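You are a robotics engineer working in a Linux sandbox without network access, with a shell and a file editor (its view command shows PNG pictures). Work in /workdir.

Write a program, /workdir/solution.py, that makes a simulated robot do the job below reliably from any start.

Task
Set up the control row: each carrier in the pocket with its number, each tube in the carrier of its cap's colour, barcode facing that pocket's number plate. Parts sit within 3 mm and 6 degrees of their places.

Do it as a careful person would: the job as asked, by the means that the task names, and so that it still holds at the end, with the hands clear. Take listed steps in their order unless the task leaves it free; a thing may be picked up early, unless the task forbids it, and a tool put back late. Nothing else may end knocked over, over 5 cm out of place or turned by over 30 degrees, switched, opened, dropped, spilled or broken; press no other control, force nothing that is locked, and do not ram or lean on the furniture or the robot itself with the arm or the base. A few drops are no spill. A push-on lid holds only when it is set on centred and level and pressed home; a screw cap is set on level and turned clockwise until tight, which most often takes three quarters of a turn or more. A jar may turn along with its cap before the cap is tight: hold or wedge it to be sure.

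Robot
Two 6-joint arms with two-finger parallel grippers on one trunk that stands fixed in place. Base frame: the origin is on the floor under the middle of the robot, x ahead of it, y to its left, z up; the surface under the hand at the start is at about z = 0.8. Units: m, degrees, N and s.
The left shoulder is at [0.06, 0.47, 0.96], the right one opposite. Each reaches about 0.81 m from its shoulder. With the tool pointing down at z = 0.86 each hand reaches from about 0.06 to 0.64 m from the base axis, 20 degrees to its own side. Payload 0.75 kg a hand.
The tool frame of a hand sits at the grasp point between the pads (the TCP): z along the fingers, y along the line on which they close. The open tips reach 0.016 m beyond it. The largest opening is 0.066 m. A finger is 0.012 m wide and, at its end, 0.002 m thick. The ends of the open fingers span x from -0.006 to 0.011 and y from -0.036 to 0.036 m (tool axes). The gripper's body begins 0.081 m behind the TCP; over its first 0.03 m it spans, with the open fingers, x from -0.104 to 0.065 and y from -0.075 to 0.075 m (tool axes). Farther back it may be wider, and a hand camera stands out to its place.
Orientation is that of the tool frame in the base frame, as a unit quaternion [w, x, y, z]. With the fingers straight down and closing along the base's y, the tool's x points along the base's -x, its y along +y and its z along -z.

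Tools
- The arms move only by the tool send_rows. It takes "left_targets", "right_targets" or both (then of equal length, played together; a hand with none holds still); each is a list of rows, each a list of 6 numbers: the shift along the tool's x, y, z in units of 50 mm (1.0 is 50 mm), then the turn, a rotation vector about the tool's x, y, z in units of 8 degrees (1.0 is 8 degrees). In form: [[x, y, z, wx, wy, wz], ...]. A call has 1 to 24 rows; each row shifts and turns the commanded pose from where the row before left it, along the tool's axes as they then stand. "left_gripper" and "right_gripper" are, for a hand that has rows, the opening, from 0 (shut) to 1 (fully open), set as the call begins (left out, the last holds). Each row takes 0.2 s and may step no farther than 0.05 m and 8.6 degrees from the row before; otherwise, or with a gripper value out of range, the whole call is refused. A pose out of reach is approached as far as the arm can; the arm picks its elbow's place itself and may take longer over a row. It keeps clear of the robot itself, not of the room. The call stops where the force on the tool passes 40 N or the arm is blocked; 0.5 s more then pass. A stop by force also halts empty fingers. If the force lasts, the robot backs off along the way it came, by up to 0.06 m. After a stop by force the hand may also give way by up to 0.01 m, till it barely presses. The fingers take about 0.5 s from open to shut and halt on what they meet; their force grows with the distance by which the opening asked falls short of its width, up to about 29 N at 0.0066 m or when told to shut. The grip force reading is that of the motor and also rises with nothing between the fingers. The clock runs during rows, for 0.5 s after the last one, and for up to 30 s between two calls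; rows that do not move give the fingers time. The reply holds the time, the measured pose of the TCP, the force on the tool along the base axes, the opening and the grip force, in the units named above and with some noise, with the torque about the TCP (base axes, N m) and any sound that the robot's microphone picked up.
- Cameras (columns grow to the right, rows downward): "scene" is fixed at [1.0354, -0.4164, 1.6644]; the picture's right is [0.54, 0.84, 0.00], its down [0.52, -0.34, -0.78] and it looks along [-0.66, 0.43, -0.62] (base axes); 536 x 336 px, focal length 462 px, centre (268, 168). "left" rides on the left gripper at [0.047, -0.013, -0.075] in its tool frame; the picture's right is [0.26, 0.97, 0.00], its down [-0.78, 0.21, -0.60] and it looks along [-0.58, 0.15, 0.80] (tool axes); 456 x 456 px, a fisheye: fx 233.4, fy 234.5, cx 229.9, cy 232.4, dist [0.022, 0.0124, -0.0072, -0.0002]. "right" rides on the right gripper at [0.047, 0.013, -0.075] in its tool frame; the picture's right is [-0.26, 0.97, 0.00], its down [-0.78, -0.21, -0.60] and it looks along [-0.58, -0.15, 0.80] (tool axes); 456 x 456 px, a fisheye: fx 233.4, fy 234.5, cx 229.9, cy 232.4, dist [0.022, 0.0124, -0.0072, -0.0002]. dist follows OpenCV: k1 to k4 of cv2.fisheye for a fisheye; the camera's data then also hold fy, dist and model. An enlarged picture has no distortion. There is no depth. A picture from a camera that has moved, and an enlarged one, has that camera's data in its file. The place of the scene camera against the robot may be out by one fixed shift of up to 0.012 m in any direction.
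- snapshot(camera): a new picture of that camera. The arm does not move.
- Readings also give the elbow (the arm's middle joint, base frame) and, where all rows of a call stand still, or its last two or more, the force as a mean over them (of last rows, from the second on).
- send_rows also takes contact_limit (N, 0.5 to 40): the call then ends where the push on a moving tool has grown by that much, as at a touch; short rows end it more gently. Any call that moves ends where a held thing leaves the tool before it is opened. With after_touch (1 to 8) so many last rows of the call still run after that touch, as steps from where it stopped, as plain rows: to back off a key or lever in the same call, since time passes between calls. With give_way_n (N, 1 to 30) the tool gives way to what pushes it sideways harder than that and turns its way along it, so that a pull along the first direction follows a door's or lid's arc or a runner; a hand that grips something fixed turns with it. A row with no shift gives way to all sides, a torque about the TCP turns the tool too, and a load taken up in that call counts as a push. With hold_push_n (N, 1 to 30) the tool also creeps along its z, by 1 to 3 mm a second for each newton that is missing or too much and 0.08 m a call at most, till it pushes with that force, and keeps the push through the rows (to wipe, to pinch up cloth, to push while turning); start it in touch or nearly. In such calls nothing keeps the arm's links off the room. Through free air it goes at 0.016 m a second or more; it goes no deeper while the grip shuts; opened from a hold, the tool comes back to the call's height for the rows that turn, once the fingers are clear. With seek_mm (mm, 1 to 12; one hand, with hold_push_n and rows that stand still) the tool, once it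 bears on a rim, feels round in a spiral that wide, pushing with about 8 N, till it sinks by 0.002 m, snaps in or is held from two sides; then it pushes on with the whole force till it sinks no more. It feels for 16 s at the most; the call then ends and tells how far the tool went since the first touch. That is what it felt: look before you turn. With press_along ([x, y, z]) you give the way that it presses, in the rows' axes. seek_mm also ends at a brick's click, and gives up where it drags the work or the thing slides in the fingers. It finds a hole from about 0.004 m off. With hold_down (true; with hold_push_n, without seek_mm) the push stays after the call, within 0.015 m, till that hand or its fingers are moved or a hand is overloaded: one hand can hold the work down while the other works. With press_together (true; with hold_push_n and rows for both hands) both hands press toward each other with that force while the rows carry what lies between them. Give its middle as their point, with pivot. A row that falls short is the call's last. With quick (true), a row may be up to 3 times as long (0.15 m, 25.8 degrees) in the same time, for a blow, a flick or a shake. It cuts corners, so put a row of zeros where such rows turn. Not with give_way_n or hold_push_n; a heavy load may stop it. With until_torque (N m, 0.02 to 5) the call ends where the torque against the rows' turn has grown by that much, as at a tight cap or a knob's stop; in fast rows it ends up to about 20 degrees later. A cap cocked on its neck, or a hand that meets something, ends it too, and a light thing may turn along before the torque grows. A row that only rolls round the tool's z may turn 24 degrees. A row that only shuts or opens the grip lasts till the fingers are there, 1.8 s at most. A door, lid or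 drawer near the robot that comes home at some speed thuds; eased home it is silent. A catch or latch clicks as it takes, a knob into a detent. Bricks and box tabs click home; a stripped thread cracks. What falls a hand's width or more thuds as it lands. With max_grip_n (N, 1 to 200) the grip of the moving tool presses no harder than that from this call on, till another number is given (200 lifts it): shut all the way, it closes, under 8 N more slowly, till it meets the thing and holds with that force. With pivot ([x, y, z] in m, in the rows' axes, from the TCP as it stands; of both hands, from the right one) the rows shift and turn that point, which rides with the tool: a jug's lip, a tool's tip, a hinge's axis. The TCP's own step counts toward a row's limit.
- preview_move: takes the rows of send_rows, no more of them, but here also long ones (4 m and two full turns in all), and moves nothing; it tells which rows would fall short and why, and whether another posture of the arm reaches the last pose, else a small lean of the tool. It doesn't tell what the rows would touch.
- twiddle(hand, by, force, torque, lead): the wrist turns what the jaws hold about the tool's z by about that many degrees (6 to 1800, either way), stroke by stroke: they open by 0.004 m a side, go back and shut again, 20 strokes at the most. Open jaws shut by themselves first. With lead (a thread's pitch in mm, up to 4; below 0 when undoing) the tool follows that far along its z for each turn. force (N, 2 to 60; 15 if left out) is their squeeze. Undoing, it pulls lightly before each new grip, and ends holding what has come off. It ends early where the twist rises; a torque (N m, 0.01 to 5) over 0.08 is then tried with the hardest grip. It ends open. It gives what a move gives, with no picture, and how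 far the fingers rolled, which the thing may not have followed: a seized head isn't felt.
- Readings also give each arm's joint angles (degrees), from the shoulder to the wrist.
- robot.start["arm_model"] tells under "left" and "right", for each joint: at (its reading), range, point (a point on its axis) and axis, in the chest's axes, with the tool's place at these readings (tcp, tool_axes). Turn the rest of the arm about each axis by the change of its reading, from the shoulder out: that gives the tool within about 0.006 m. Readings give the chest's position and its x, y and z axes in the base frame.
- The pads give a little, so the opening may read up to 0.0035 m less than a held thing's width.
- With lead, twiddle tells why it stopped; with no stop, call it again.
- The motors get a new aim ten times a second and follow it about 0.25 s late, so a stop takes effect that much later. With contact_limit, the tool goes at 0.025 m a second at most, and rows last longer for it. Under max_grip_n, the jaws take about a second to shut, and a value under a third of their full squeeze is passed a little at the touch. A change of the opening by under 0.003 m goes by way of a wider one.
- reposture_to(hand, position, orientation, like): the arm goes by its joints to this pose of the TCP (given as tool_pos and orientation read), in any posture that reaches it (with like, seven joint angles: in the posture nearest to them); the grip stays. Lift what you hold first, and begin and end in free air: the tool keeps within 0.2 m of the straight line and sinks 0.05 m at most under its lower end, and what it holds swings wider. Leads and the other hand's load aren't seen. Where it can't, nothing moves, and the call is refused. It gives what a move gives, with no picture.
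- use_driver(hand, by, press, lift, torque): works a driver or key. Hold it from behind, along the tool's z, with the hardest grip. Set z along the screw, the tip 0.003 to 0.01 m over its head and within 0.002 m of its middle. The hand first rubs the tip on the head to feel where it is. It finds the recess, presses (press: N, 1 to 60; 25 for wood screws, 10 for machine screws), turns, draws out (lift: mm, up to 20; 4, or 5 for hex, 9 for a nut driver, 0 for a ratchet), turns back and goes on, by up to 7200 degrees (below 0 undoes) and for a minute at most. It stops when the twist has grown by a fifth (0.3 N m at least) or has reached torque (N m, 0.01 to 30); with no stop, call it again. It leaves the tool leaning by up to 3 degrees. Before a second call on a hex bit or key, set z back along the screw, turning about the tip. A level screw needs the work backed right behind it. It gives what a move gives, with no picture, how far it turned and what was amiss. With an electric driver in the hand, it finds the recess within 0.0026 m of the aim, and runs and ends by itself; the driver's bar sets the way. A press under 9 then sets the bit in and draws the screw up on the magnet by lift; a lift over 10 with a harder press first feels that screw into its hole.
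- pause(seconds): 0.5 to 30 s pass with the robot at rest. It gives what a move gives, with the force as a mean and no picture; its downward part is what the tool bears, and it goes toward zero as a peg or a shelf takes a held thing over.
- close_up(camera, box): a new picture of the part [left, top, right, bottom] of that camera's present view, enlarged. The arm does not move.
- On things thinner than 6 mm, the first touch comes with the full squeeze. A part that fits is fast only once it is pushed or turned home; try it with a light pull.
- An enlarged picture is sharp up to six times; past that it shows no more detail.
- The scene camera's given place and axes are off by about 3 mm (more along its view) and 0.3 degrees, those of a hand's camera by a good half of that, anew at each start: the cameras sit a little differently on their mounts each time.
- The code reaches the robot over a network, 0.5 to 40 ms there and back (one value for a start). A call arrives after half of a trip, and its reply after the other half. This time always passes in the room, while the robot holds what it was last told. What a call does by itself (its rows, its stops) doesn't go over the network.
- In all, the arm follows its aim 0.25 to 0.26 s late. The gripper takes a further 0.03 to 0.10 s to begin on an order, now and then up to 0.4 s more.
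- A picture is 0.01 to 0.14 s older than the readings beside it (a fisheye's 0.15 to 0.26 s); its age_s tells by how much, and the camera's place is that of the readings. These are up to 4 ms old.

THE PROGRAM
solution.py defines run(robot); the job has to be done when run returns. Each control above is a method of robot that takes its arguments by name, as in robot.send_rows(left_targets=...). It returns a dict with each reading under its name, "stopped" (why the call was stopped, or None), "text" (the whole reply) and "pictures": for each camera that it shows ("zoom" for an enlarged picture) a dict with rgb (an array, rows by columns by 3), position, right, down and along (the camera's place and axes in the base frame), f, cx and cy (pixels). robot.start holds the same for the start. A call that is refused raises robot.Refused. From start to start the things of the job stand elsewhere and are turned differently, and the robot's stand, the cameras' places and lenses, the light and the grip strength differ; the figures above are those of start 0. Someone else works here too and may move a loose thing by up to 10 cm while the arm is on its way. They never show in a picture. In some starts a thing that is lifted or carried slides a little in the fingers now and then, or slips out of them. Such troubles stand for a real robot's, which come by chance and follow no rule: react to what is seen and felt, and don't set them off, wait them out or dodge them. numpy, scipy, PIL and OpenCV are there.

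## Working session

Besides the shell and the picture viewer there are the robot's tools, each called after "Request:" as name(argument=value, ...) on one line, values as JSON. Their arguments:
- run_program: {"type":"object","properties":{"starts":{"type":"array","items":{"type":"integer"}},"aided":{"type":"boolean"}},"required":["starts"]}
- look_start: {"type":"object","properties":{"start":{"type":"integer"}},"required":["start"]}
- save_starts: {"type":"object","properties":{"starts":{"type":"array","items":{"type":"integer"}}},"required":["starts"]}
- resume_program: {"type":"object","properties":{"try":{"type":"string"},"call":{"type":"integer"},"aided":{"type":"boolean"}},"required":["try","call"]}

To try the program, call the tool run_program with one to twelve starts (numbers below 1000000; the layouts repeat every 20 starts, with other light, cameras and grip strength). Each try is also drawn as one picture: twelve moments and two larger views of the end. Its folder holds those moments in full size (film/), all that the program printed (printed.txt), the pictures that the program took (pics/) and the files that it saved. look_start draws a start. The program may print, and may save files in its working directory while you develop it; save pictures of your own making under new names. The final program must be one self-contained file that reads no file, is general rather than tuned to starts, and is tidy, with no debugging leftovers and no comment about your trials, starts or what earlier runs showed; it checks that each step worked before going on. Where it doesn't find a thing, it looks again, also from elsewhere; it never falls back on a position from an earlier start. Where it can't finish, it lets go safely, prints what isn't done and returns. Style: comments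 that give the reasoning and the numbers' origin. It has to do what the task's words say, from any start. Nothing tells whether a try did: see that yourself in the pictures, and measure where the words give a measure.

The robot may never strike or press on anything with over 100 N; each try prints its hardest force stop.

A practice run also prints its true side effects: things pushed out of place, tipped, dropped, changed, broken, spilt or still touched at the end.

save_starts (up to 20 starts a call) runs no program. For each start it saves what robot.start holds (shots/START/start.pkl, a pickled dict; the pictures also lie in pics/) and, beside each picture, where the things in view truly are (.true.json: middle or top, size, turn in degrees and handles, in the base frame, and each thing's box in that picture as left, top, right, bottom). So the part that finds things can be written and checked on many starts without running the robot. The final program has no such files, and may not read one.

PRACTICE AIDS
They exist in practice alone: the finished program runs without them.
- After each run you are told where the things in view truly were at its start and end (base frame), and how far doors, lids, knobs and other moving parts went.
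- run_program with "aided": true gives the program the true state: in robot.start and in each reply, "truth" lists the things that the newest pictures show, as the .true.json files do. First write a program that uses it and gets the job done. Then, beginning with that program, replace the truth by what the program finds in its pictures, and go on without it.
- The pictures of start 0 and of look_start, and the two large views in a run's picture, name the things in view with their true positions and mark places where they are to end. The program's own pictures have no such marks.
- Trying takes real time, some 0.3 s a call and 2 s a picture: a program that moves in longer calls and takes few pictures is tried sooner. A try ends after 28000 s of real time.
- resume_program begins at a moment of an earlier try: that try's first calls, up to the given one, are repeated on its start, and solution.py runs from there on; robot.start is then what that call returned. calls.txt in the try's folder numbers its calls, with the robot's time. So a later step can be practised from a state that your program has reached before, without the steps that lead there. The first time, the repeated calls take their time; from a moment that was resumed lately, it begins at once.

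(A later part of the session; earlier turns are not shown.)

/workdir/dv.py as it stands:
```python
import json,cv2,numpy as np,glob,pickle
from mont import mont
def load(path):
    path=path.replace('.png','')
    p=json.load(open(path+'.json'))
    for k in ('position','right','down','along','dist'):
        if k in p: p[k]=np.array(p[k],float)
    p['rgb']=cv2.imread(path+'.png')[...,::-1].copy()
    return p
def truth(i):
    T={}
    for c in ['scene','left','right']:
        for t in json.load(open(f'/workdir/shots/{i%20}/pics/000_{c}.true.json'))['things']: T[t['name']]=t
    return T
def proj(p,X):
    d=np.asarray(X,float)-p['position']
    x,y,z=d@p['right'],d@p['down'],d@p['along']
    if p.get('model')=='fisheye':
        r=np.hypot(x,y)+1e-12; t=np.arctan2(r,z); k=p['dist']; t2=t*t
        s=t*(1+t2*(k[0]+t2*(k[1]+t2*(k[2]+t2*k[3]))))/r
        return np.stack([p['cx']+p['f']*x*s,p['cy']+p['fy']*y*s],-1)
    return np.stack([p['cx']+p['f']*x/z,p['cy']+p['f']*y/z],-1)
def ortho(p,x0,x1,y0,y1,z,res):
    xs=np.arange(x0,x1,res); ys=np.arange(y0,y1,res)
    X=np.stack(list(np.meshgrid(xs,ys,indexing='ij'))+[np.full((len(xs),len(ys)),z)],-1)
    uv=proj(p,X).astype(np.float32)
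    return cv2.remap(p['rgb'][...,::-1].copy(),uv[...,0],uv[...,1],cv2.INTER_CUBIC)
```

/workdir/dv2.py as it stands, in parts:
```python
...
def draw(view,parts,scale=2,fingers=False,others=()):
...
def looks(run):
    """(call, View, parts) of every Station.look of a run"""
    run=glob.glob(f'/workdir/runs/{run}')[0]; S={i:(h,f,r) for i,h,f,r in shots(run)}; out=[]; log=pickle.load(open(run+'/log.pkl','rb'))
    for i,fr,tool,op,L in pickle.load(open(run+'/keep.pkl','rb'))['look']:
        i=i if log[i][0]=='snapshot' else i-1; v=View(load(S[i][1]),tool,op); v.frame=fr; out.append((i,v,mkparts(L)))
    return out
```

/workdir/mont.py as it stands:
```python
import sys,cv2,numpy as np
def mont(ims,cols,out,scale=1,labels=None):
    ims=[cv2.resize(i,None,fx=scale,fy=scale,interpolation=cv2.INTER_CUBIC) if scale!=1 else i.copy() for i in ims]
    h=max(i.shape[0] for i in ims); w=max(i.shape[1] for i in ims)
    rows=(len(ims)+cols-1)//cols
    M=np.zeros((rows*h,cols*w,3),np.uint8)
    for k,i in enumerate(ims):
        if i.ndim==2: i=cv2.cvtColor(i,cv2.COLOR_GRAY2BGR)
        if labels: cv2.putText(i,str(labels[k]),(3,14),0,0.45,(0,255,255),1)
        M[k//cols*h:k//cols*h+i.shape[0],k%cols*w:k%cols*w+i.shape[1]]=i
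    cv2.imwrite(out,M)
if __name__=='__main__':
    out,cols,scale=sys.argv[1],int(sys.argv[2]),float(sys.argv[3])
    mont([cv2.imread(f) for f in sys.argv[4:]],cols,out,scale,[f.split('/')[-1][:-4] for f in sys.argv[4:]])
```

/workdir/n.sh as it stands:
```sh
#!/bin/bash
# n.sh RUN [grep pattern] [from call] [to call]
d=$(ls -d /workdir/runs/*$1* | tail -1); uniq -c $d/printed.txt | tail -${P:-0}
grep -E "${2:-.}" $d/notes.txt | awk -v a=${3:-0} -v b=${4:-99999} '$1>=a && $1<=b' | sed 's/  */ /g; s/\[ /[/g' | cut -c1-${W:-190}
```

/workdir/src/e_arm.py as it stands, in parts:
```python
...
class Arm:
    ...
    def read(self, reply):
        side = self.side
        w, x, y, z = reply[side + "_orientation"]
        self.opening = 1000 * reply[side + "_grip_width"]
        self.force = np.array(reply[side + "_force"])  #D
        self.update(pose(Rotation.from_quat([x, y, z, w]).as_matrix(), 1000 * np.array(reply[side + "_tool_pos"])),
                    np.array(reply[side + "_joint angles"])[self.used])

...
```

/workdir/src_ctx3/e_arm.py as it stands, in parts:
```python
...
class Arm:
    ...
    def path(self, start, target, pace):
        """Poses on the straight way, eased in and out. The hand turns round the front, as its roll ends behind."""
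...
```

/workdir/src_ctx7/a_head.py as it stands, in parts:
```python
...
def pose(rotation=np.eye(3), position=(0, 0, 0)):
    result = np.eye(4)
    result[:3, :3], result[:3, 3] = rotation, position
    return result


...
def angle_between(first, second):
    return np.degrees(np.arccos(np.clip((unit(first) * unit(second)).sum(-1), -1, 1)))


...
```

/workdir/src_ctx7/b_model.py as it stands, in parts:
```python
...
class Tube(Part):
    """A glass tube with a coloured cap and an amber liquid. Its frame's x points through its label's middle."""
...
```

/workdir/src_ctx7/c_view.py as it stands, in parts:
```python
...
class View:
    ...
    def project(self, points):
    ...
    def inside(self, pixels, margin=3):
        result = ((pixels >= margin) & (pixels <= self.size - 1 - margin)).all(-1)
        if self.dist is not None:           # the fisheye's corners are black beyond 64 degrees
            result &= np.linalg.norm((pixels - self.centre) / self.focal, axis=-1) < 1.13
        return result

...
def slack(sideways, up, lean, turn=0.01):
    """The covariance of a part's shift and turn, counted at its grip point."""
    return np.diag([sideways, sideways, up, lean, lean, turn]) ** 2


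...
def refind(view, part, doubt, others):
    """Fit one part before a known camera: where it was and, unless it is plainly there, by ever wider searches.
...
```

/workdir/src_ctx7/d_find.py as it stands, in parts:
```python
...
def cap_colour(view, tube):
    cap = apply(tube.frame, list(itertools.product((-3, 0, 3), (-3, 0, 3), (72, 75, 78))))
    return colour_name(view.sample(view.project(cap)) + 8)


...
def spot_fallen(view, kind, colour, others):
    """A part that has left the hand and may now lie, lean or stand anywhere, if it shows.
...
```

Request:
run_program(starts=[1038,1040,1041,1042,1043,1044], aided=true)

```text
start 1038: the program ran to its end; ended at 725 s after 551 calls; force stops 0; side effects: none; picture: runs/032_start1038/film.png
truly, at the start (base frame, m): red banded carrier middle [0.42, 0.141, 0.823], turned -179.0 degrees; yellow banded carrier middle [0.353, -0.01, 0.823], turned -34.0 degrees; green banded carrier middle [0.444, -0.229, 0.823], turned 67.0 degrees; blue banded carrier middle [0.356, 0.086, 0.823], turned -4.0 degrees; grey banded carrier middle [0.534, 0.175, 0.823], turned 90.0 degrees; red capped control tube middle [0.355, -0.128, 0.845], turned -40.0 degrees; yellow capped control tube middle [0.355, -0.216, 0.845], turned -125.0 degrees; green capped control tube middle [0.355, -0.084, 0.845], turned -80.0 degrees; blue capped control tube middle [0.355, -0.172, 0.845], turned -155.0 degrees; far left drawer middle [0.428, -0.056, 0.626], slid to 0.0 (shut 0.0, open 0.36)
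truly, at the end (base frame, m): red banded carrier middle [0.518, 0.086, 0.828], turned -65.0 degrees; yellow banded carrier middle [0.509, 0.027, 0.828], turned -44.0 degrees; green banded carrier middle [0.506, -0.029, 0.828], turned 53.0 degrees; blue banded carrier middle [0.508, -0.087, 0.828], turned -18.0 degrees; grey banded carrier middle [0.518, -0.146, 0.828], turned 50.0 degrees; red capped control tube middle [0.518, 0.087, 0.863], turned -90.0 degrees; yellow capped control tube middle [0.509, 0.027, 0.863], turned -91.0 degrees; green capped control tube middle [0.506, -0.028, 0.863], turned -91.0 degrees; blue capped control tube middle [0.507, -0.088, 0.863], turned -91.0 degrees; flat-top tube carrier middle [0.609, -0.596, 0.913], turned -65.0 degrees; sample tube middle [0.66, -0.589, 0.946], turned -30.0 degrees; funnel-mouth tube carrier middle [0.66, -0.589, 0.913], turned -80.0 degrees
truly, parts that move: far left drawer slides from 0 (shut) to 360 (open) mm: 0 at the start, 0 to 0 on the way, 0 at the end; middle left drawer slides from 0 (shut) to 360 (open) mm: 0 at the start, 0 to 0 on the way, 0 at the end
Trouble: the red carrier slipped out of the fingers.
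Trouble: the yellow tube slipped out of the fingers.
Trouble: the red tube slipped out of the fingers.
The control row is set up.

start 1040: the program ran to its end; ended at 862 s after 625 calls; force stops 0; side effects: none; picture: runs/032_start1040/film.png
truly, at the start (base frame, m): red banded carrier middle [0.265, 0.175, 0.823], turned -127.0 degrees; yellow banded carrier middle [0.332, 0.175, 0.823], turned 11.0 degrees; green banded carrier middle [0.345, 0.098, 0.823], turned -117.0 degrees; blue banded carrier middle [0.358, 0.021, 0.823], turned 151.0 degrees; grey banded carrier middle [0.436, 0.216, 0.823], turned 11.0 degrees; red capped control tube middle [0.305, -0.078, 0.845], turned -40.0 degrees; yellow capped control tube middle [0.305, -0.166, 0.845], turned -125.0 degrees; green capped control tube middle [0.305, -0.034, 0.845], turned -80.0 degrees; blue capped control tube middle [0.305, -0.122, 0.845], turned -155.0 degrees; far left drawer middle [0.378, -0.006, 0.626], slid to 0.0 (shut 0.0, open 0.36)
truly, at the end (base frame, m): red banded carrier middle [0.467, 0.135, 0.828], turned -119.0 degrees; yellow banded carrier middle [0.457, 0.078, 0.828], turned 0.0 degrees; green banded carrier middle [0.454, 0.019, 0.828], turned -126.0 degrees; blue banded carrier middle [0.458, -0.037, 0.828], turned 169.0 degrees; grey banded carrier middle [0.468, -0.097, 0.828], turned -18.0 degrees; red capped control tube middle [0.466, 0.135, 0.863], turned -90.0 degrees; yellow capped control tube middle [0.421, 0.022, 0.845], turned -98.0 degrees; green capped control tube middle [0.454, 0.018, 0.863], turned -92.0 degrees; blue capped control tube middle [0.458, -0.037, 0.863], turned -91.0 degrees; flat-top tube carrier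 middle [0.559, -0.546, 0.913], turned -65.0 degrees; sample tube middle [0.61, -0.539, 0.946], turned -30.0 degrees; funnel-mouth tube carrier middle [0.61, -0.539, 0.913], turned -80.0 degrees; middle left drawer middle [0.378, -0.485, 0.626], slid to 0.0 (shut 0.0, open 0.36)
truly, parts that move: far left drawer slides from 0 (shut) to 360 (open) mm: 0 at the start, 0 to 0 on the way, 0 at the end; middle left drawer slides from 0 (shut) to 360 (open) mm: 0 at the start, 0 to 0 on the way, 0 at the end
Trouble: the green tube slipped out of the fingers.
Trouble: the yellow tube slipped out of the fingers.
Not done: yellow tube.

start 1041: the program ran to its end; ended at 5250 s after 2954 calls; force stops 0; side effects: none; picture: runs/032_start1041/film.png
truly, at the start (base frame, m): red banded carrier middle [0.356, 0.022, 0.823], turned 85.0 degrees; yellow banded carrier middle [0.343, 0.256, 0.823], turned 84.0 degrees; green banded carrier middle [0.361, -0.092, 0.823], turned 119.0 degrees; blue banded carrier middle [0.48, 0.24, 0.823], turned -71.0 degrees; grey banded carrier middle [0.357, 0.192, 0.823], turned -33.0 degrees; red capped control tube middle [0.305, -0.078, 0.845], turned -40.0 degrees; yellow capped control tube middle [0.305, -0.166, 0.845], turned -125.0 degrees; green capped control tube middle [0.305, -0.034, 0.845], turned -80.0 degrees; blue capped control tube middle [0.305, -0.122, 0.845], turned -155.0 degrees; far left drawer middle [0.378, -0.006, 0.626], slid to 0.0 (shut 0.0, open 0.36)
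truly, at the end (base frame, m): red banded carrier middle [0.467, 0.135, 0.828], turned 95.0 degrees; yellow banded carrier middle [0.459, 0.077, 0.828], turned -27.0 degrees; green banded carrier middle [0.455, 0.021, 0.828], turned 115.0 degrees; blue banded carrier middle [0.458, -0.037, 0.828], turned -71.0 degrees; grey banded carrier middle [0.466, -0.097, 0.828], turned -62.0 degrees; red capped control tube middle [0.149, 0.124, 0.053], turned 37.0 degrees; yellow capped control tube middle [0.46, 0.076, 0.863], turned -90.0 degrees; green capped control tube middle [0.455, 0.021, 0.863], turned -90.0 degrees; blue capped control tube middle [0.458, -0.037, 0.863], turned -91.0 degrees; flat-top tube carrier middle [0.559, -0.546, 0.913], turned -65.0 degrees; sample tube middle [0.61, -0.539, 0.946], turned -30.0 degrees; funnel-mouth tube carrier middle [0.61, -0.539, 0.913], turned -80.0 degrees; middle left drawer middle [0.378, -0.485, 0.626], slid to 0.0 (shut 0.0, open 0.36)
truly, parts that move: far left drawer slides from 0 (shut) to 360 (open) mm: 0 at the start, 0 to 0 on the way, 0 at the end; middle left drawer slides from 0 (shut) to 360 (open) mm: 0 at the start, 0 to 0 on the way, 0 at the end
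Trouble: the yellow carrier slipped out of the fingers.
Trouble: the green carrier is not where it was.
Trouble: the red tube slipped out of the fingers.
Trouble: the red tube is not where it was.
Trouble: the red tube is not where it was.
Trouble: the red tube is not where it was.
Trouble: the red tube is not where it was.
Trouble: the red tube is not where it was.
Trouble: the red tube is not where it was.
Trouble: the yellow tube slipped out of the fingers.
Trouble: the red tube is not where it was.
Trouble: the red tube is not where it was.
Trouble: the red tube is not where it was.
Trouble: the red tube is not where it was.
Trouble: the red tube is not where it was.
Trouble: the red tube is not where it was.
Trouble: the red tube is not where it was.
Trouble: the red tube is not where it was.
Trouble: the red tube is not where it was.
Trouble: the red tube is not where it was.
Trouble: the red tube is not where it was.
Trouble: the red tube is not where it was.
Trouble: the red tube is not where it was.
Trouble: the red tube is not where it was.
Trouble: the red tube is not where it was.
Trouble: the red tube is not where it was.
Trouble: the red tube is not where it was.
Trouble: the red tube is not where it was.
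Trouble: the red tube is not where it was.
Trouble: the red tube is not where it was.
Trouble: the red tube is not where it was.
Trouble: the red tube is not where it was.
Trouble: the red tube is not where it was.
Trouble: the red tube is not where it was.
Trouble: the red tube is not where it was.
Trouble: the red tube is not where it was.
Trouble: the red tube is not where it was.
Trouble: the red tube is not where it was.
Trouble: the red tube is not where it was.
Trouble: the red tube is not where it was.
Trouble: the red tube is not where it was.
Trouble: the red tube is not where it was.
Trouble: the red tube is not where it was.
Trouble: the red tube is not where it was.
Trouble: the red tube is not where it was.
Not done: red tube.

start 1042: the program ran to its end; ended at 550 s after 435 calls; force stops 0; side effects: none; picture: runs/032_start1042/film.png
truly, at the start (base frame, m): red banded carrier middle [0.321, 0.108, 0.823], turned 48.0 degrees; yellow banded carrier middle [0.382, 0.274, 0.823], turned 130.0 degrees; green banded carrier middle [0.38, 0.195, 0.823], turned 97.0 degrees; blue banded carrier middle [0.512, 0.322, 0.823], turned -157.0 degrees; grey banded carrier middle [0.49, 0.259, 0.823], turned -99.0 degrees; red capped control tube middle [0.355, -0.028, 0.845], turned -40.0 degrees; yellow capped control tube middle [0.355, -0.116, 0.845], turned -125.0 degrees; green capped control tube middle [0.355, 0.016, 0.845], turned -80.0 degrees; blue capped control tube middle [0.355, -0.072, 0.845], turned -155.0 degrees; far left drawer middle [0.428, 0.044, 0.626], slid to 0.0 (shut 0.0, open 0.36)
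truly, at the end (base frame, m): red banded carrier middle [0.518, 0.186, 0.828], turned 64.0 degrees; yellow banded carrier middle [0.509, 0.127, 0.828], turned 106.0 degrees; green banded carrier middle [0.506, 0.07, 0.828], turned -83.0 degrees; blue banded carrier middle [0.509, 0.013, 0.828], turned -178.0 degrees; grey banded carrier middle [0.518, -0.047, 0.828], turned -94.0 degrees; red capped control tube middle [0.518, 0.186, 0.863], turned -90.0 degrees; yellow capped control tube middle [0.509, 0.126, 0.863], turned -90.0 degrees; green capped control tube middle [0.506, 0.069, 0.863], turned -89.0 degrees; blue capped control tube middle [0.508, 0.013, 0.863], turned -90.0 degrees; flat-top tube carrier middle [0.609, -0.496, 0.913], turned -65.0 degrees; sample tube middle [0.66, -0.489, 0.946], turned -30.0 degrees; funnel-mouth tube carrier middle [0.66, -0.489, 0.913], turned -80.0 degrees
truly, parts that move: far left drawer slides from 0 (shut) to 360 (open) mm: 0 at the start, 0 to 0 on the way, 0 at the end; middle left drawer slides from 0 (shut) to 360 (open) mm: 0 at the start, 0 to 0 on the way, 0 at the end
Trouble: the left arm did not get there (stopped in row 5 (left hand): the held thing left the tool; the commanded pose is now the measured one).
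Trouble: the green tube slipped out of the fingers.
Trouble: the yellow tube slipped out of the fingers.
The control row is set up.

start 1043: the program ran to its end; ended at 621 s after 498 calls; force stops 0; side effects: none; picture: runs/032_start1043/film.png
truly, at the start (base frame, m): red banded carrier middle [0.339, 0.081, 0.823], turned -82.0 degrees; yellow banded carrier middle [0.457, 0.237, 0.823], turned 101.0 degrees; green banded carrier middle [0.38, 0.236, 0.823], turned 71.0 degrees; blue banded carrier middle [0.359, 0.009, 0.823], turned 42.0 degrees; grey banded carrier middle [0.39, -0.144, 0.823], turned -9.0 degrees; red capped control tube middle [0.305, -0.078, 0.845], turned -40.0 degrees; yellow capped control tube middle [0.305, -0.166, 0.845], turned -125.0 degrees; green capped control tube middle [0.305, -0.034, 0.845], turned -80.0 degrees; blue capped control tube middle [0.305, -0.122, 0.845], turned -155.0 degrees; far left drawer middle [0.378, -0.006, 0.626], slid to 0.0 (shut 0.0, open 0.36)
truly, at the end (base frame, m): red banded carrier middle [0.468, 0.135, 0.828], turned -86.0 degrees; yellow banded carrier middle [0.458, 0.077, 0.828], turned 76.0 degrees; green banded carrier middle [0.454, 0.019, 0.828], turned 60.0 degrees; blue banded carrier middle [0.458, -0.037, 0.828], turned -3.0 degrees; grey banded carrier middle [0.467, -0.095, 0.828], turned -34.0 degrees; red capped control tube middle [0.468, 0.135, 0.863], turned -90.0 degrees; yellow capped control tube middle [0.458, 0.077, 0.863], turned -91.0 degrees; green capped control tube middle [0.454, 0.019, 0.863], turned -91.0 degrees; blue capped control tube middle [0.458, -0.036, 0.863], turned -91.0 degrees; flat-top tube carrier middle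 [0.559, -0.546, 0.913], turned -65.0 degrees; sample tube middle [0.61, -0.539, 0.946], turned -30.0 degrees; funnel-mouth tube carrier middle [0.61, -0.539, 0.913], turned -80.0 degrees
truly, parts that move: far left drawer slides from 0 (shut) to 360 (open) mm: 0 at the start, 0 to 0 on the way, 0 at the end; middle left drawer slides from 0 (shut) to 360 (open) mm: 0 at the start, 0 to 0 on the way, 0 at the end
Trouble: the red tube slipped out of the fingers.
Trouble: the yellow tube slipped out of the fingers.
The control row is set up.

start 1044: the program ran to its end; ended at 965 s after 658 calls; force stops 0; side effects: none; picture: runs/032_start1044/film.png
truly, at the start (base frame, m): red banded carrier middle [0.445, 0.212, 0.823], turned -88.0 degrees; yellow banded carrier middle [0.541, 0.202, 0.823], turned 39.0 degrees; green banded carrier middle [0.402, 0.15, 0.823], turned -1.0 degrees; blue banded carrier middle [0.403, 0.041, 0.823], turned -140.0 degrees; grey banded carrier middle [0.414, -0.069, 0.823], turned 49.0 degrees; red capped control tube middle [0.355, -0.128, 0.845], turned -40.0 degrees; yellow capped control tube middle [0.355, -0.216, 0.845], turned -125.0 degrees; green capped control tube middle [0.355, -0.084, 0.845], turned -80.0 degrees; blue capped control tube middle [0.355, -0.172, 0.845], turned -155.0 degrees; far left drawer middle [0.428, -0.056, 0.626], slid to 0.0 (shut 0.0, open 0.36)
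truly, at the end (base frame, m): red banded carrier middle [0.517, 0.085, 0.828], turned 126.0 degrees; yellow banded carrier middle [0.509, 0.028, 0.828], turned 22.0 degrees; green banded carrier middle [0.506, -0.03, 0.828], turned 7.0 degrees; blue banded carrier middle [0.509, -0.088, 0.828], turned 140.0 degrees; grey banded carrier middle [0.518, -0.145, 0.828], turned -7.0 degrees; red capped control tube middle [0.517, 0.084, 0.863], turned -89.0 degrees; yellow capped control tube middle [0.509, 0.027, 0.863], turned -90.0 degrees; green capped control tube middle [0.506, -0.029, 0.863], turned -91.0 degrees; blue capped control tube middle [0.509, -0.089, 0.863], turned -91.0 degrees; flat-top tube carrier middle [0.609, -0.596, 0.913], turned -65.0 degrees; sample tube middle [0.66, -0.589, 0.946], turned -30.0 degrees; funnel-mouth tube carrier middle [0.66, -0.589, 0.913], turned -80.0 degrees
truly, parts that move: far left drawer slides from 0 (shut) to 360 (open) mm: 0 at the start, 0 to 0 on the way, 0 at the end; middle left drawer slides from 0 (shut) to 360 (open) mm: 0 at the start, 0 to 0 on the way, 0 at the end
Trouble: the left arm did not get there (stopped in row 2 (left hand): the held thing left the tool; the commanded pose is now the measured one).
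Trouble: the green tube slipped out of the fingers.
Trouble: the red tube slipped out of the fingers.
The control row is set up.
```

```bash
cd /workdir; W=200 ./n.sh 032_start1040 'PLAN|TROUBLE|DROP|truth yellow tube|FOUND|found|add|ADD|forget|FORGET|LOST' | grep -A40 'DROP yellow tube' | head -60; echo; W=200 ./n.sh 032_start1041 'PLAN|TROUBLE|DROP|FOUND|found|add|ADD|forget|FORGET|LOST' | grep -A40 'DROP red tube' | head -50; cut -d' ' -f2 runs/032_start1040/notes.txt | sort | uniq -c
```

```text
377 DROP yellow tube [-35.5 1.2 58.1]
380 TROUBLE the yellow tube slipped out of the fingers
383 forget yellow tube
404 forget green carrier
406 add green carrier [0.2 -0.3 4.3] 0.00 72 0.76
474 add yellow carrier [-69.7 21.4 0.8] 1.65 44 0.80
547 PLAN green tube left green carrier [0.3 -0.3 22.4] [0.00 0.00 1.00] cost 26.65 h 73.00 tilt 42 -100 5
581 PLAN green tube left green carrier [-0.7 -0.0 22.4] [0.00 0.00 1.00] cost 1.18 h 73.00 tilt 36 -10 -40

314 DROP red tube [-16.5 80.0 65.6]
317 TROUBLE the red tube slipped out of the fingers
320 forget red tube
343 add unread carrier [-79.8 139.3 0.2] 0.72 26 0.81
374 add red tube [4.6 113.8 22.4] 0.00 24 0.88
374 PLAN red tube left red carrier [12.1 115.9 22.4] [0.00 0.00 1.00] cost 5.15 h 73.00 tilt 24 -25 -25
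377 forget red tube
377 forget red tube
377 TROUBLE the red tube is not where it was
381 forget unread carrier
434 add red tube [4.6 113.8 22.4] 0.00 24 0.92
434 PLAN red tube left red carrier [11.9 115.9 22.4] [0.00 0.00 1.00] cost 6.10 h 73.00 tilt 24 15 15
437 forget red tube
437 forget red tube
437 TROUBLE the red tube is not where it was
494 add red tube [4.5 113.8 22.4] 0.00 24 0.88
494 PLAN red tube left red carrier [12.0 115.8 22.4] [0.00 0.00 1.00] cost 7.19 h 73.00 tilt 24 -55 -55
497 forget red tube
497 forget red tube
497 TROUBLE the red tube is not where it was
554 add red tube [4.5 113.8 22.4] 0.00 24 0.88
554 PLAN red tube left red carrier [12.0 115.7 22.4] [0.00 0.00 1.00] cost 8.61 h 73.00 tilt 42 -5 -5
557 forget red tube
557 forget red tube
557 TROUBLE the red tube is not where it was
614 add red tube [4.5 113.8 22.4] 0.00 24 0.92
614 PLAN red tube left red carrier [12.0 115.8 22.4] [0.00 0.00 1.00] cost 9.17 h 73.00 tilt 36 35 35
617 forget red tube
617 forget red tube
617 TROUBLE the red tube is not where it was
674 add red tube [4.5 113.8 22.4] 0.00 24 0.88
674 PLAN red tube left red carrier [12.0 115.7 22.4] [0.00 0.00 1.00] cost 10.17 h 73.00 tilt 12 -10 -10
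677 forget red tube
677 forget red tube
677 TROUBLE the red tube is not where it was
734 add red tube [4.4 113.8 22.3] 0.00 24 0.88
734 PLAN yellow tube right yellow carrier [3.3 57.7 22.2] [0.00 0.00 1.00] cost 10.50 h 73.00 tilt 54 25 25
738 PLAN yellow tube right yellow carrier [3.3 57.7 22.2] [0.00 0.00 1.00] cost 5.25 h 73.00 tilt 42 20 55
754 DROP yellow tube [-118.0 -122.5 50.4]
757 TROUBLE the yellow tube slipped out of the fingers
760 forget yellow tube
    132 
     12 DOWN
      3 DROP
     50 HOLD
     76 MISSING
     12 PLACED
     18 PLAN
     14 SHUT
      2 TROUBLE
     12 add
     54 down
      6 fingers
      3 forget
    318 go
     48 inspect
    192 look
    130 route
      1 row
```

View /workdir/runs/032_start1040/film.png

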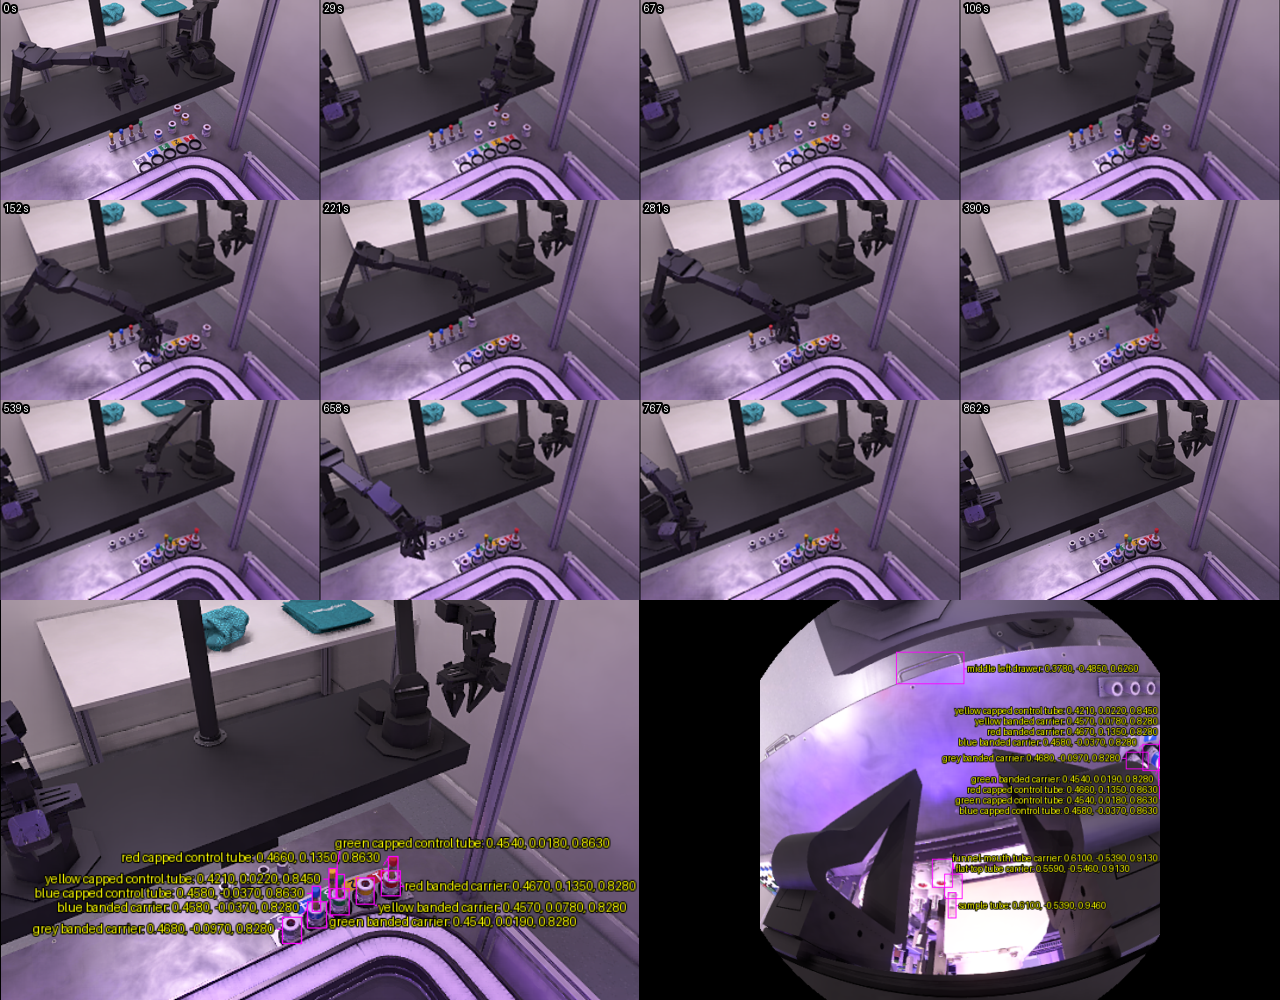

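```bash
cd /workdir && cat t_f3.py; cat dv2.py | head -50; ls runs/032_start1040/pics | sed -n 1,6p; grep -n "keep(" src/*.py; W=220 ./n.sh 032_start1040 . 376 392
```

```text
"""Fallen-tube detection: cached views with a fallen tube in them (positive), each also searched for a colour that is not lying (negative)."""
exec(open('/workdir/dv2.py').read())
import multiprocessing as mp, os
CUP=[Cup(np.array([-150.,y,0])) for y in(-54,-98,-142,-186)]
def collect():
    out=[]
    for run in sorted(glob.glob('runs/018_*')+glob.glob('runs/019_*')+glob.glob('runs/022_*')+glob.glob('runs/027_*')):
        log=pickle.load(open(run+'/log.pkl','rb'))
        if 'truth' not in log[0][2]: continue
        o=origin({t['name']:t for t in log[0][2]['truth']}); per={}
        for i,v,P in looks(run.split('/')[1]):
            for t in log[i][2].get('truth',[]):
                if 'control tube' in t['name'] and t['tilt']>30:
                    tc=np.array(t['centre'])*1000-o; c=t['name'].split()[0]
                    others=[p for p in P if str(p)!=f'{c} tube']+CUP
                    pts=tc+np.array([[0,0,0],[30,0,0],[-30,0,0],[0,30,0],[0,-30,0.]])
                    if tc[2]<30 and v.opening>22 and 130<np.linalg.norm(tc-v.eye)<290 and v.inside(v.project(pts),15).all() and v.hidden(pts,others).sum()<=1 and not v.hidden(pts[:1],others)[0]:
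                        per.setdefault((c,*np.round(tc/15)),[]).append((run[5:],i,v,others,c,tc))
        for k,l in per.items(): out+=l[::max(1,len(l)//4)][:4]
    for r in out: r[2].rgb=r[2].rgb.astype(np.uint8)
    return out
if not os.path.exists('/tmp/f3.pkl'): pickle.dump(collect(),open('/tmp/f3.pkl','wb'))
D=pickle.load(open('/tmp/f3.pkl','rb'))
for r in D: r[2].rgb=r[2].rgb.astype(np.float32)
def job(k):
    run,i,v,others,c,tc=D[k]; p=spot_fallen(v,Tube,c,others)
    res='-' if p is None else f"{p.evidence:.0f}" if np.linalg.norm(p.foot+40*p.axis-tc)<10 else f"X{p.evidence:.0f}"
    c2=[x for x in HUES if x!=c][k%3]; q=spot_fallen(v,Tube,c2,others) if any(str(o)==f'{c2} tube' for o in others) else None
    return f"{run[-7:]}{c[0]}{tc.round().astype(int)[:2]}",res,q and f"{c2}{q.evidence:.0f}@{q.grip_point.round()}"
if __name__=='__main__':
    R=mp.Pool(2).map(job,range(len(D))); G={}
    for key,res,_ in R: G.setdefault(key[:8],[]).append(res)
    print(' | '.join(k+' '+' '.join(v) for k,v in G.items()))
    print('found',sum(r[1][0] not in '-X' for r in R),'wrong',sum(r[1][0]=='X' for r in R),'of',len(R),'false',[r[2] for r in R if r[2]])
import glob,json,pickle,sys,time
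for f in sorted(glob.glob('/workdir/src/[a-y]_*.py')): exec(compile(open(f).read(),f,'exec'))
from dv import load,truth
from mont import mont
np.set_printoptions(precision=2,suppress=True,linewidth=170)
def read_tool(r,h):
    q=r[h+'_orientation']; return pose(Rotation.from_quat([*q[1:],q[0]]).as_matrix(),1000*np.array(r[h+'_tool_pos']))
def origin(T):
    o=np.array(T['red capped control tube']['centre'])*1000+[150.6,97.7,0]; o[2]=800; return o
def true_parts(T):
    o=origin(T)
    P=[Pocket(c,pose(position=[*POCKETS[c],0])) for c in COLOURS]
    for n,t in T.items():
        c=np.array(t['centre'])*1000-o
        if 'banded' in n: P.append(Carrier(n.split()[0],pose(position=c-[0,0,23])))
        if 'control' in n: P.append(Tube(n.split()[0],pose(position=c-[0,0,40])))
    return P
NOTES=[]
def note(*a): NOTES.append(a)
def keep(*a): pass
def keep_zoom(*a): pass
def check(*a): pass
def shots(run):
    log=pickle.load(open(run+'/log.pkl','rb')); last=log[0][2]; out=[]
    fs=sorted((f for f in glob.glob(run+'/pics/*.png') if '/000_' not in f),key=lambda f:int(f.split('/')[-1].split('_')[0]))
    for i,(n,kw,r) in enumerate(log):
        if 'left_tool_pos' in r: last=r
        if n in('snapshot','close_up') and 'refused' not in r:
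            out.append((i,kw['camera'],fs[len(out)],last))
    return out
def mkview(h,f,r):
    return View(load(f),read_tool(r,h),r[h+'_grip_width']*1000) if h!='scene' else View(load(f))
def draw(view,parts,scale=2,fingers=False,others=()):
    im=cv2.resize(np.clip(view.rgb[...,::-1],0,255).astype(np.uint8),None,fx=scale,fy=scale,interpolation=cv2.INTER_CUBIC)
    px=lambda u: tuple((((u+.5)*scale-.5)*16).astype(int))
    if parts:
        o=Outline(view,parts,others)
        if len(o.points):
            off,st=o.search(1.5)
            for u,a,s in zip(o.pixels,off,st): cv2.circle(im,px(u),int(12+3*scale),(0,255,0) if abs(a)<.9 and s>8 else (0,128,255),-1,cv2.LINE_AA,4)
    if fingers:
        for side in(-1,1):
            c=apply(view.tool,finger_corners(view.opening,side)).reshape(-1,4,3)
            for k in range(4):
                for a,b in zip(c[:,k],c[1:,k]):
                    for u in view.project(np.linspace(a,b,25)): cv2.circle(im,px(u),14,(255,255,0),-1,cv2.LINE_AA,4)
    return im
def chain0(m,q):
    T=np.eye(4); P=[];A=[]
    for j in (0,1,3,4,5,6):
000_left.json
000_left.png
000_right.json
000_right.png
000_scene.json
000_scene.png
src/f_station.py:118:        keep("look", (len(self.robot.log) - 1, view.frame, view.tool, view.opening, [(type(p).__name__, p.colour, p.frame) for p in self.pockets + self.loose]))  #D
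376 inspect yellow tube -0.31 True 103 0.67 [-0.53 0.40 0.47 0.26 -0.07 0.52] facing 38.19
376 HOLD yellow tube 15.70 [1.0 0.3 -2.9] [-0.8 -0.9 57.3] 0.95
376 truth yellow tube at [-149.6 -185.7 84.0] est-true [-1.24 -0.35 0.80] tilt 1 est 1.25 yaw -126.00 label 144.00 est 145.69
376 route right [-152.1 -187.1 123.9] [1.2 57.4 144.5] nod 0 top 144.50
377 go right by [113.7 187.8 16.8 -0.9 0.5 27.9] miss [-2.3 0.1 3.4 0.3 0.1 0.0] dq [0.19 -0.54 0.29 0.13 0.04 0.19] lag [-0.06 -0.60 -0.74 0.50 0.18 -0.49] F [-5.8 -9.7 -1.1]
377 DROP yellow tube [-35.5 1.2 58.1]
380 go right by [37.4 56.4 6.8 0.0 0.3 6.4] miss [0.7 0.4 2.5 0.2 -0.0 -0.3] dq [0.01 0.02 -0.44 -0.14 0.30 0.39] lag [-0.14 -0.31 -1.32 0.29 0.45 -0.19] F [-9.7 -13.8 -2.3]
380 TROUBLE the yellow tube slipped out of the fingers
382 go right by [0.00 0.00 0.00 0.00 0.00 0.00] miss [0.02 0.01 0.02 0.16 -0.09 0.06] dq [-0.02 -0.12 0.30 0.02 -0.37 -0.03] lag [-0.19 -0.39 -1.09 0.23 -0.45 -0.25] F [-1.6 -2.0 -2.2]
383 look right SOUND [0.35 0.40 -0.03 0.01 -0.10 0.11] redP50:1.00 yelP35:0.94 greC55:0.58 yelC68:0.81 redC70:0.91 greT44:0.82
383 forget yellow tube
383 MISSING yellow tube [1.6 58.4]
384 route right [1.1 56.5 141.7] [-65.9 1.7 141.4] nod 0 top 141.71
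385 go right by [-67.0 -54.8 -0.4 -2.2 5.0 -8.7] miss [0.7 0.4 7.3 0.7 -0.3 -0.3] dq [-0.00 -0.69 -0.04 -0.12 0.09 0.54] lag [0.2 -2.0 -0.3 -0.2 0.4 0.4] F [6.9 11.0 -1.9]
386 look right SOUND [0.08 0.16 -0.30 0.05 -0.03 0.02] redP49:1.00 yelP61:0.92 greP65:0.83 bluP70:0.96 greP62:0.95 greC70:0.51 bluC69:0.90 yelC85:0.85 bluT34:1.00 redC28:0.79 greC73:0.95
386 MISSING yellow tube (5, 15)
386 route right [-66.7 1.8 134.2] [-60.0 -22.5 149.9] nod 0 top 149.90
387 go right by [6.8 -24.3 15.7 -2.8 4.7 -10.4] miss [0.8 1.9 3.7 0.8 -0.5 0.6] dq [0.12 0.14 -0.90 -0.16 0.61 -0.24] lag [-0.0 -0.3 -2.0 0.1 1.0 -0.2] F [-3.3 -6.4 -2.2]
388 look right SOUND [-0.04 0.15 0.02 0.00 -0.01 0.01] redP45:1.00 yelP60:0.87 greP64:0.81 bluP65:0.98 greP70:0.97 greC71:0.58 bluC70:0.90 yelC55:0.78 greC73:0.90 greT39:0.87
388 MISSING yellow tube (5, 130)
388 route right [-61.2 -24.0 146.5] [-164.8 -457.0 260.0] nod 0 top 260.00
389 go right by [-103.6 -433.0 113.5 -6.9 28.7 -29.2] miss [2.5 1.1 -7.4 -0.3 1.3 -0.2] dq [0.23 1.39 0.32 -0.14 -0.40 0.47] lag [0.14 -0.26 -1.25 0.08 0.25 0.24] F [0.2 0.2 -4.8]
390 route left [-162.7 405.4 265.5] [-38.6 145.9 162.7] nod 0 top 265.52
391 go left by [124.1 -259.6 -102.9 -2.5 -16.5 -19.9] miss [0.76 0.67 0.02 0.17 0.08 -0.21] dq [-0.14 0.10 -0.17 0.06 0.19 -0.41] lag [0.14 0.28 -1.29 -0.37 -0.09 0.16] F [-6.5 5.6 0.1]
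392 look left SOUND [-0.60 0.02 0.12 0.04 0.09 -0.01] redP58:0.97 yelP58:0.93 greP53:0.83 bluP34:0.88 yelC49:0.80 redT32:1.00 redC68:0.82
392 MISSING yellow tube (-90, 15)
392 route left [-40.1 145.1 163.0] [-130.1 38.2 162.7] nod 0 top 163.05
```

```bash
cd /workdir && grep -n -A14 "def looks" dv2.py; cat > t_up.py <<'E'
exec(open('/workdir/dv2.py').read())
import os
CUP=[Cup(np.array([-150.,y,0])) for y in(-54,-98,-142,-186)]
foot=np.array([421-455.6,22-19.7,4.6])
if not os.path.exists('/tmp/up.pkl'):
    D=[]
    for i,v,P in looks('032_start1040'):
        pts=foot+np.array([[0,0,75],[0,0,40],[0,0,5.]])
        if 383<=i<547 and v.inside(v.project(pts),12).all() and np.linalg.norm(pts[0]-v.eye)<300:
            v.rgb=v.rgb.astype(np.uint8); D.append((i,v,P))
    pickle.dump(D,open('/tmp/up.pkl','wb'))
D=pickle.load(open('/tmp/up.pkl','rb'))
ims=[]
for i,v,P in D:
    v.rgb=v.rgb.astype(np.float32); others=P+CUP
    t=Tube('yellow',pose(position=foot)); ok=refind(v,t,slack(2.5,2.5,5),others)
    p=spot_fallen(v,Tube,'yellow',others)
    print(i,f'dist {np.linalg.norm(t.grip_point-v.eye):.0f} slant {angle_between(v.eye-t.grip_point,UP):.0f}',ok,t.count,f'{t.support:.2f} ev {t.evidence:.0f}',t.foot,f'{t.lean:.0f}',cap_colour(v,t),'| found',p and (p.foot,round(p.lean),round(p.evidence)))
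    if len(ims)<8:
        u=v.project(foot+40*UP).astype(int); im=cv2.copyMakeBorder(draw(v,[t],3,others=others),200,200,200,200,0); ims.append(im[3*u[1]+50:3*u[1]+350,3*u[0]+50:3*u[0]+350])
cv2.imwrite('v/up.png',np.vstack([np.hstack(ims[:4]),np.hstack(ims[4:8])]))
E
OMP_NUM_THREADS=1 python3 t_up.py
```

```text
79:def looks(run):
80-    """(call, View, parts) of every Station.look of a run"""
81-    run=glob.glob(f'/workdir/runs/{run}')[0]; S={i:(h,f,r) for i,h,f,r in shots(run)}; out=[]; log=pickle.load(open(run+'/log.pkl','rb'))
82-    for i,fr,tool,op,L in pickle.load(open(run+'/keep.pkl','rb'))['look']:
83-        i=i if log[i][0]=='snapshot' else i-1; v=View(load(S[i][1]),tool,op); v.frame=fr; out.append((i,v,mkparts(L)))
84-    return out
386 dist 148 slant 51 True 65 0.75 ev 13 [-33.04   1.41   4.3 ] 1 yellow | found None
388 dist 162 slant 45 True 63 0.76 ev 13 [-33.14   1.86   4.62] 1 yellow | found None
392 dist 221 slant 50 True 34 0.85 ev 10 [-33.93   1.66   5.06] 1 yellow | found None
394 dist 221 slant 50 True 63 0.84 ev 18 [-32.38   1.97   3.55] 1 yellow | found None
396 dist 271 slant 59 False 0 0.00 ev -0 [-34.6   2.3   4.6] 0 grey | found None
398 dist 136 slant 45 True 64 0.78 ev 15 [-33.43   2.44   4.12] 0 yellow | found None
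400 dist 208 slant 59 True 47 0.72 ev 8 [-33.21   0.6    4.81] 1 yellow | found None
404 dist 292 slant 61 True 35 1.00 ev 16 [-32.77   2.42   4.82] 1 yellow | found None
410 dist 289 slant 64 False 13 0.92 ev 5 [-34.6   2.3   4.6] 0 grey | found None
415 dist 292 slant 60 False 30 0.50 ev -2 [-34.6   2.3   4.6] 0 yellow | found None
441 dist 169 slant 40 True 62 0.77 ev 14 [-32.92   1.73   3.13] 0 yellow | found None
443 dist 161 slant 45 True 63 0.78 ev 14 [-32.63   2.18   3.37] 0 yellow | found None
445 dist 181 slant 41 True 62 0.79 ev 15 [-33.52   2.37   4.57] 1 yellow | found None
447 dist 229 slant 56 True 64 0.77 ev 14 [-32.62   2.31   4.2 ] 1 yellow | found None
449 dist 235 slant 53 True 25 0.64 ev 2 [-33.27   2.1    4.74] 1 yellow | found None
452 dist 243 slant 54 False 0 0.00 ev -0 [-34.6   2.3   4.6] 0 None | found None
454 dist 271 slant 59 True 64 0.80 ev 16 [-33.29   2.51   4.65] 1 yellow | found None
459 dist 303 slant 62 True 66 0.82 ev 18 [-30.01   2.28   2.66] 0 yellow | found None
496 dist 207 slant 47 True 28 0.68 ev 4 [-35.07   0.62   4.57] 1 grey | found None
498 dist 184 slant 46 True 43 0.81 ev 11 [-35.13   0.65   4.77] 1 yellow | found None
500 dist 260 slant 58 False 0 0.00 ev -0 [-34.6   2.3   4.6] 0 None | found None
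502 dist 210 slant 47 True 47 0.85 ev 14 [-33.37   1.76   4.42] 1 yellow | found None
504 dist 291 slant 60 True 66 0.89 ev 23 [-33.42  -0.19   4.56] 1 yellow | found None
506 dist 114 slant 31 True 58 0.91 ev 21 [-34.15   1.12   4.05] 0 yellow | found None
508 dist 153 slant 43 True 63 0.76 ev 13 [-32.32   1.22   3.84] 1 yellow | found None
512 dist 260 slant 56 True 29 0.62 ev 2 [-32.93   1.64   4.8 ] 2 yellow | found None
518 dist 234 slant 56 True 65 0.89 ev 22 [-31.16   1.77   2.55] 0 yellow | found None
```

View /workdir/v/up.png

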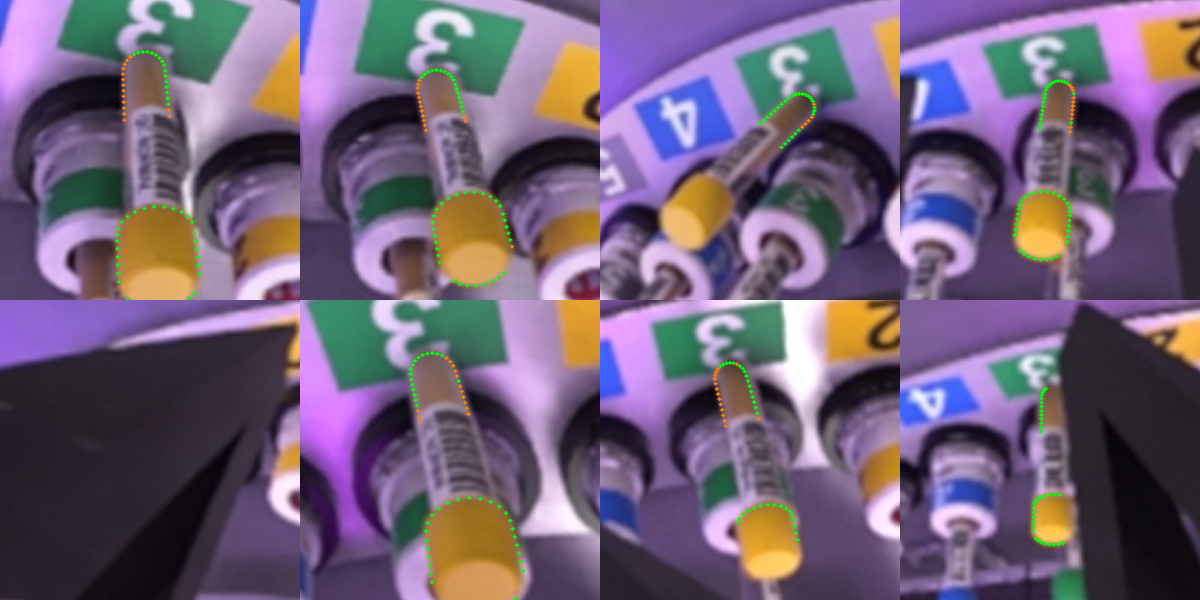

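```bash
cd /workdir && export OMP_NUM_THREADS=1; time python3 t_f3.py | tail -1
```

```text
found 43 wrong 4 of 90 false []
real	1m7.278s
user	2m0.784s
sys	0m5.199s
```

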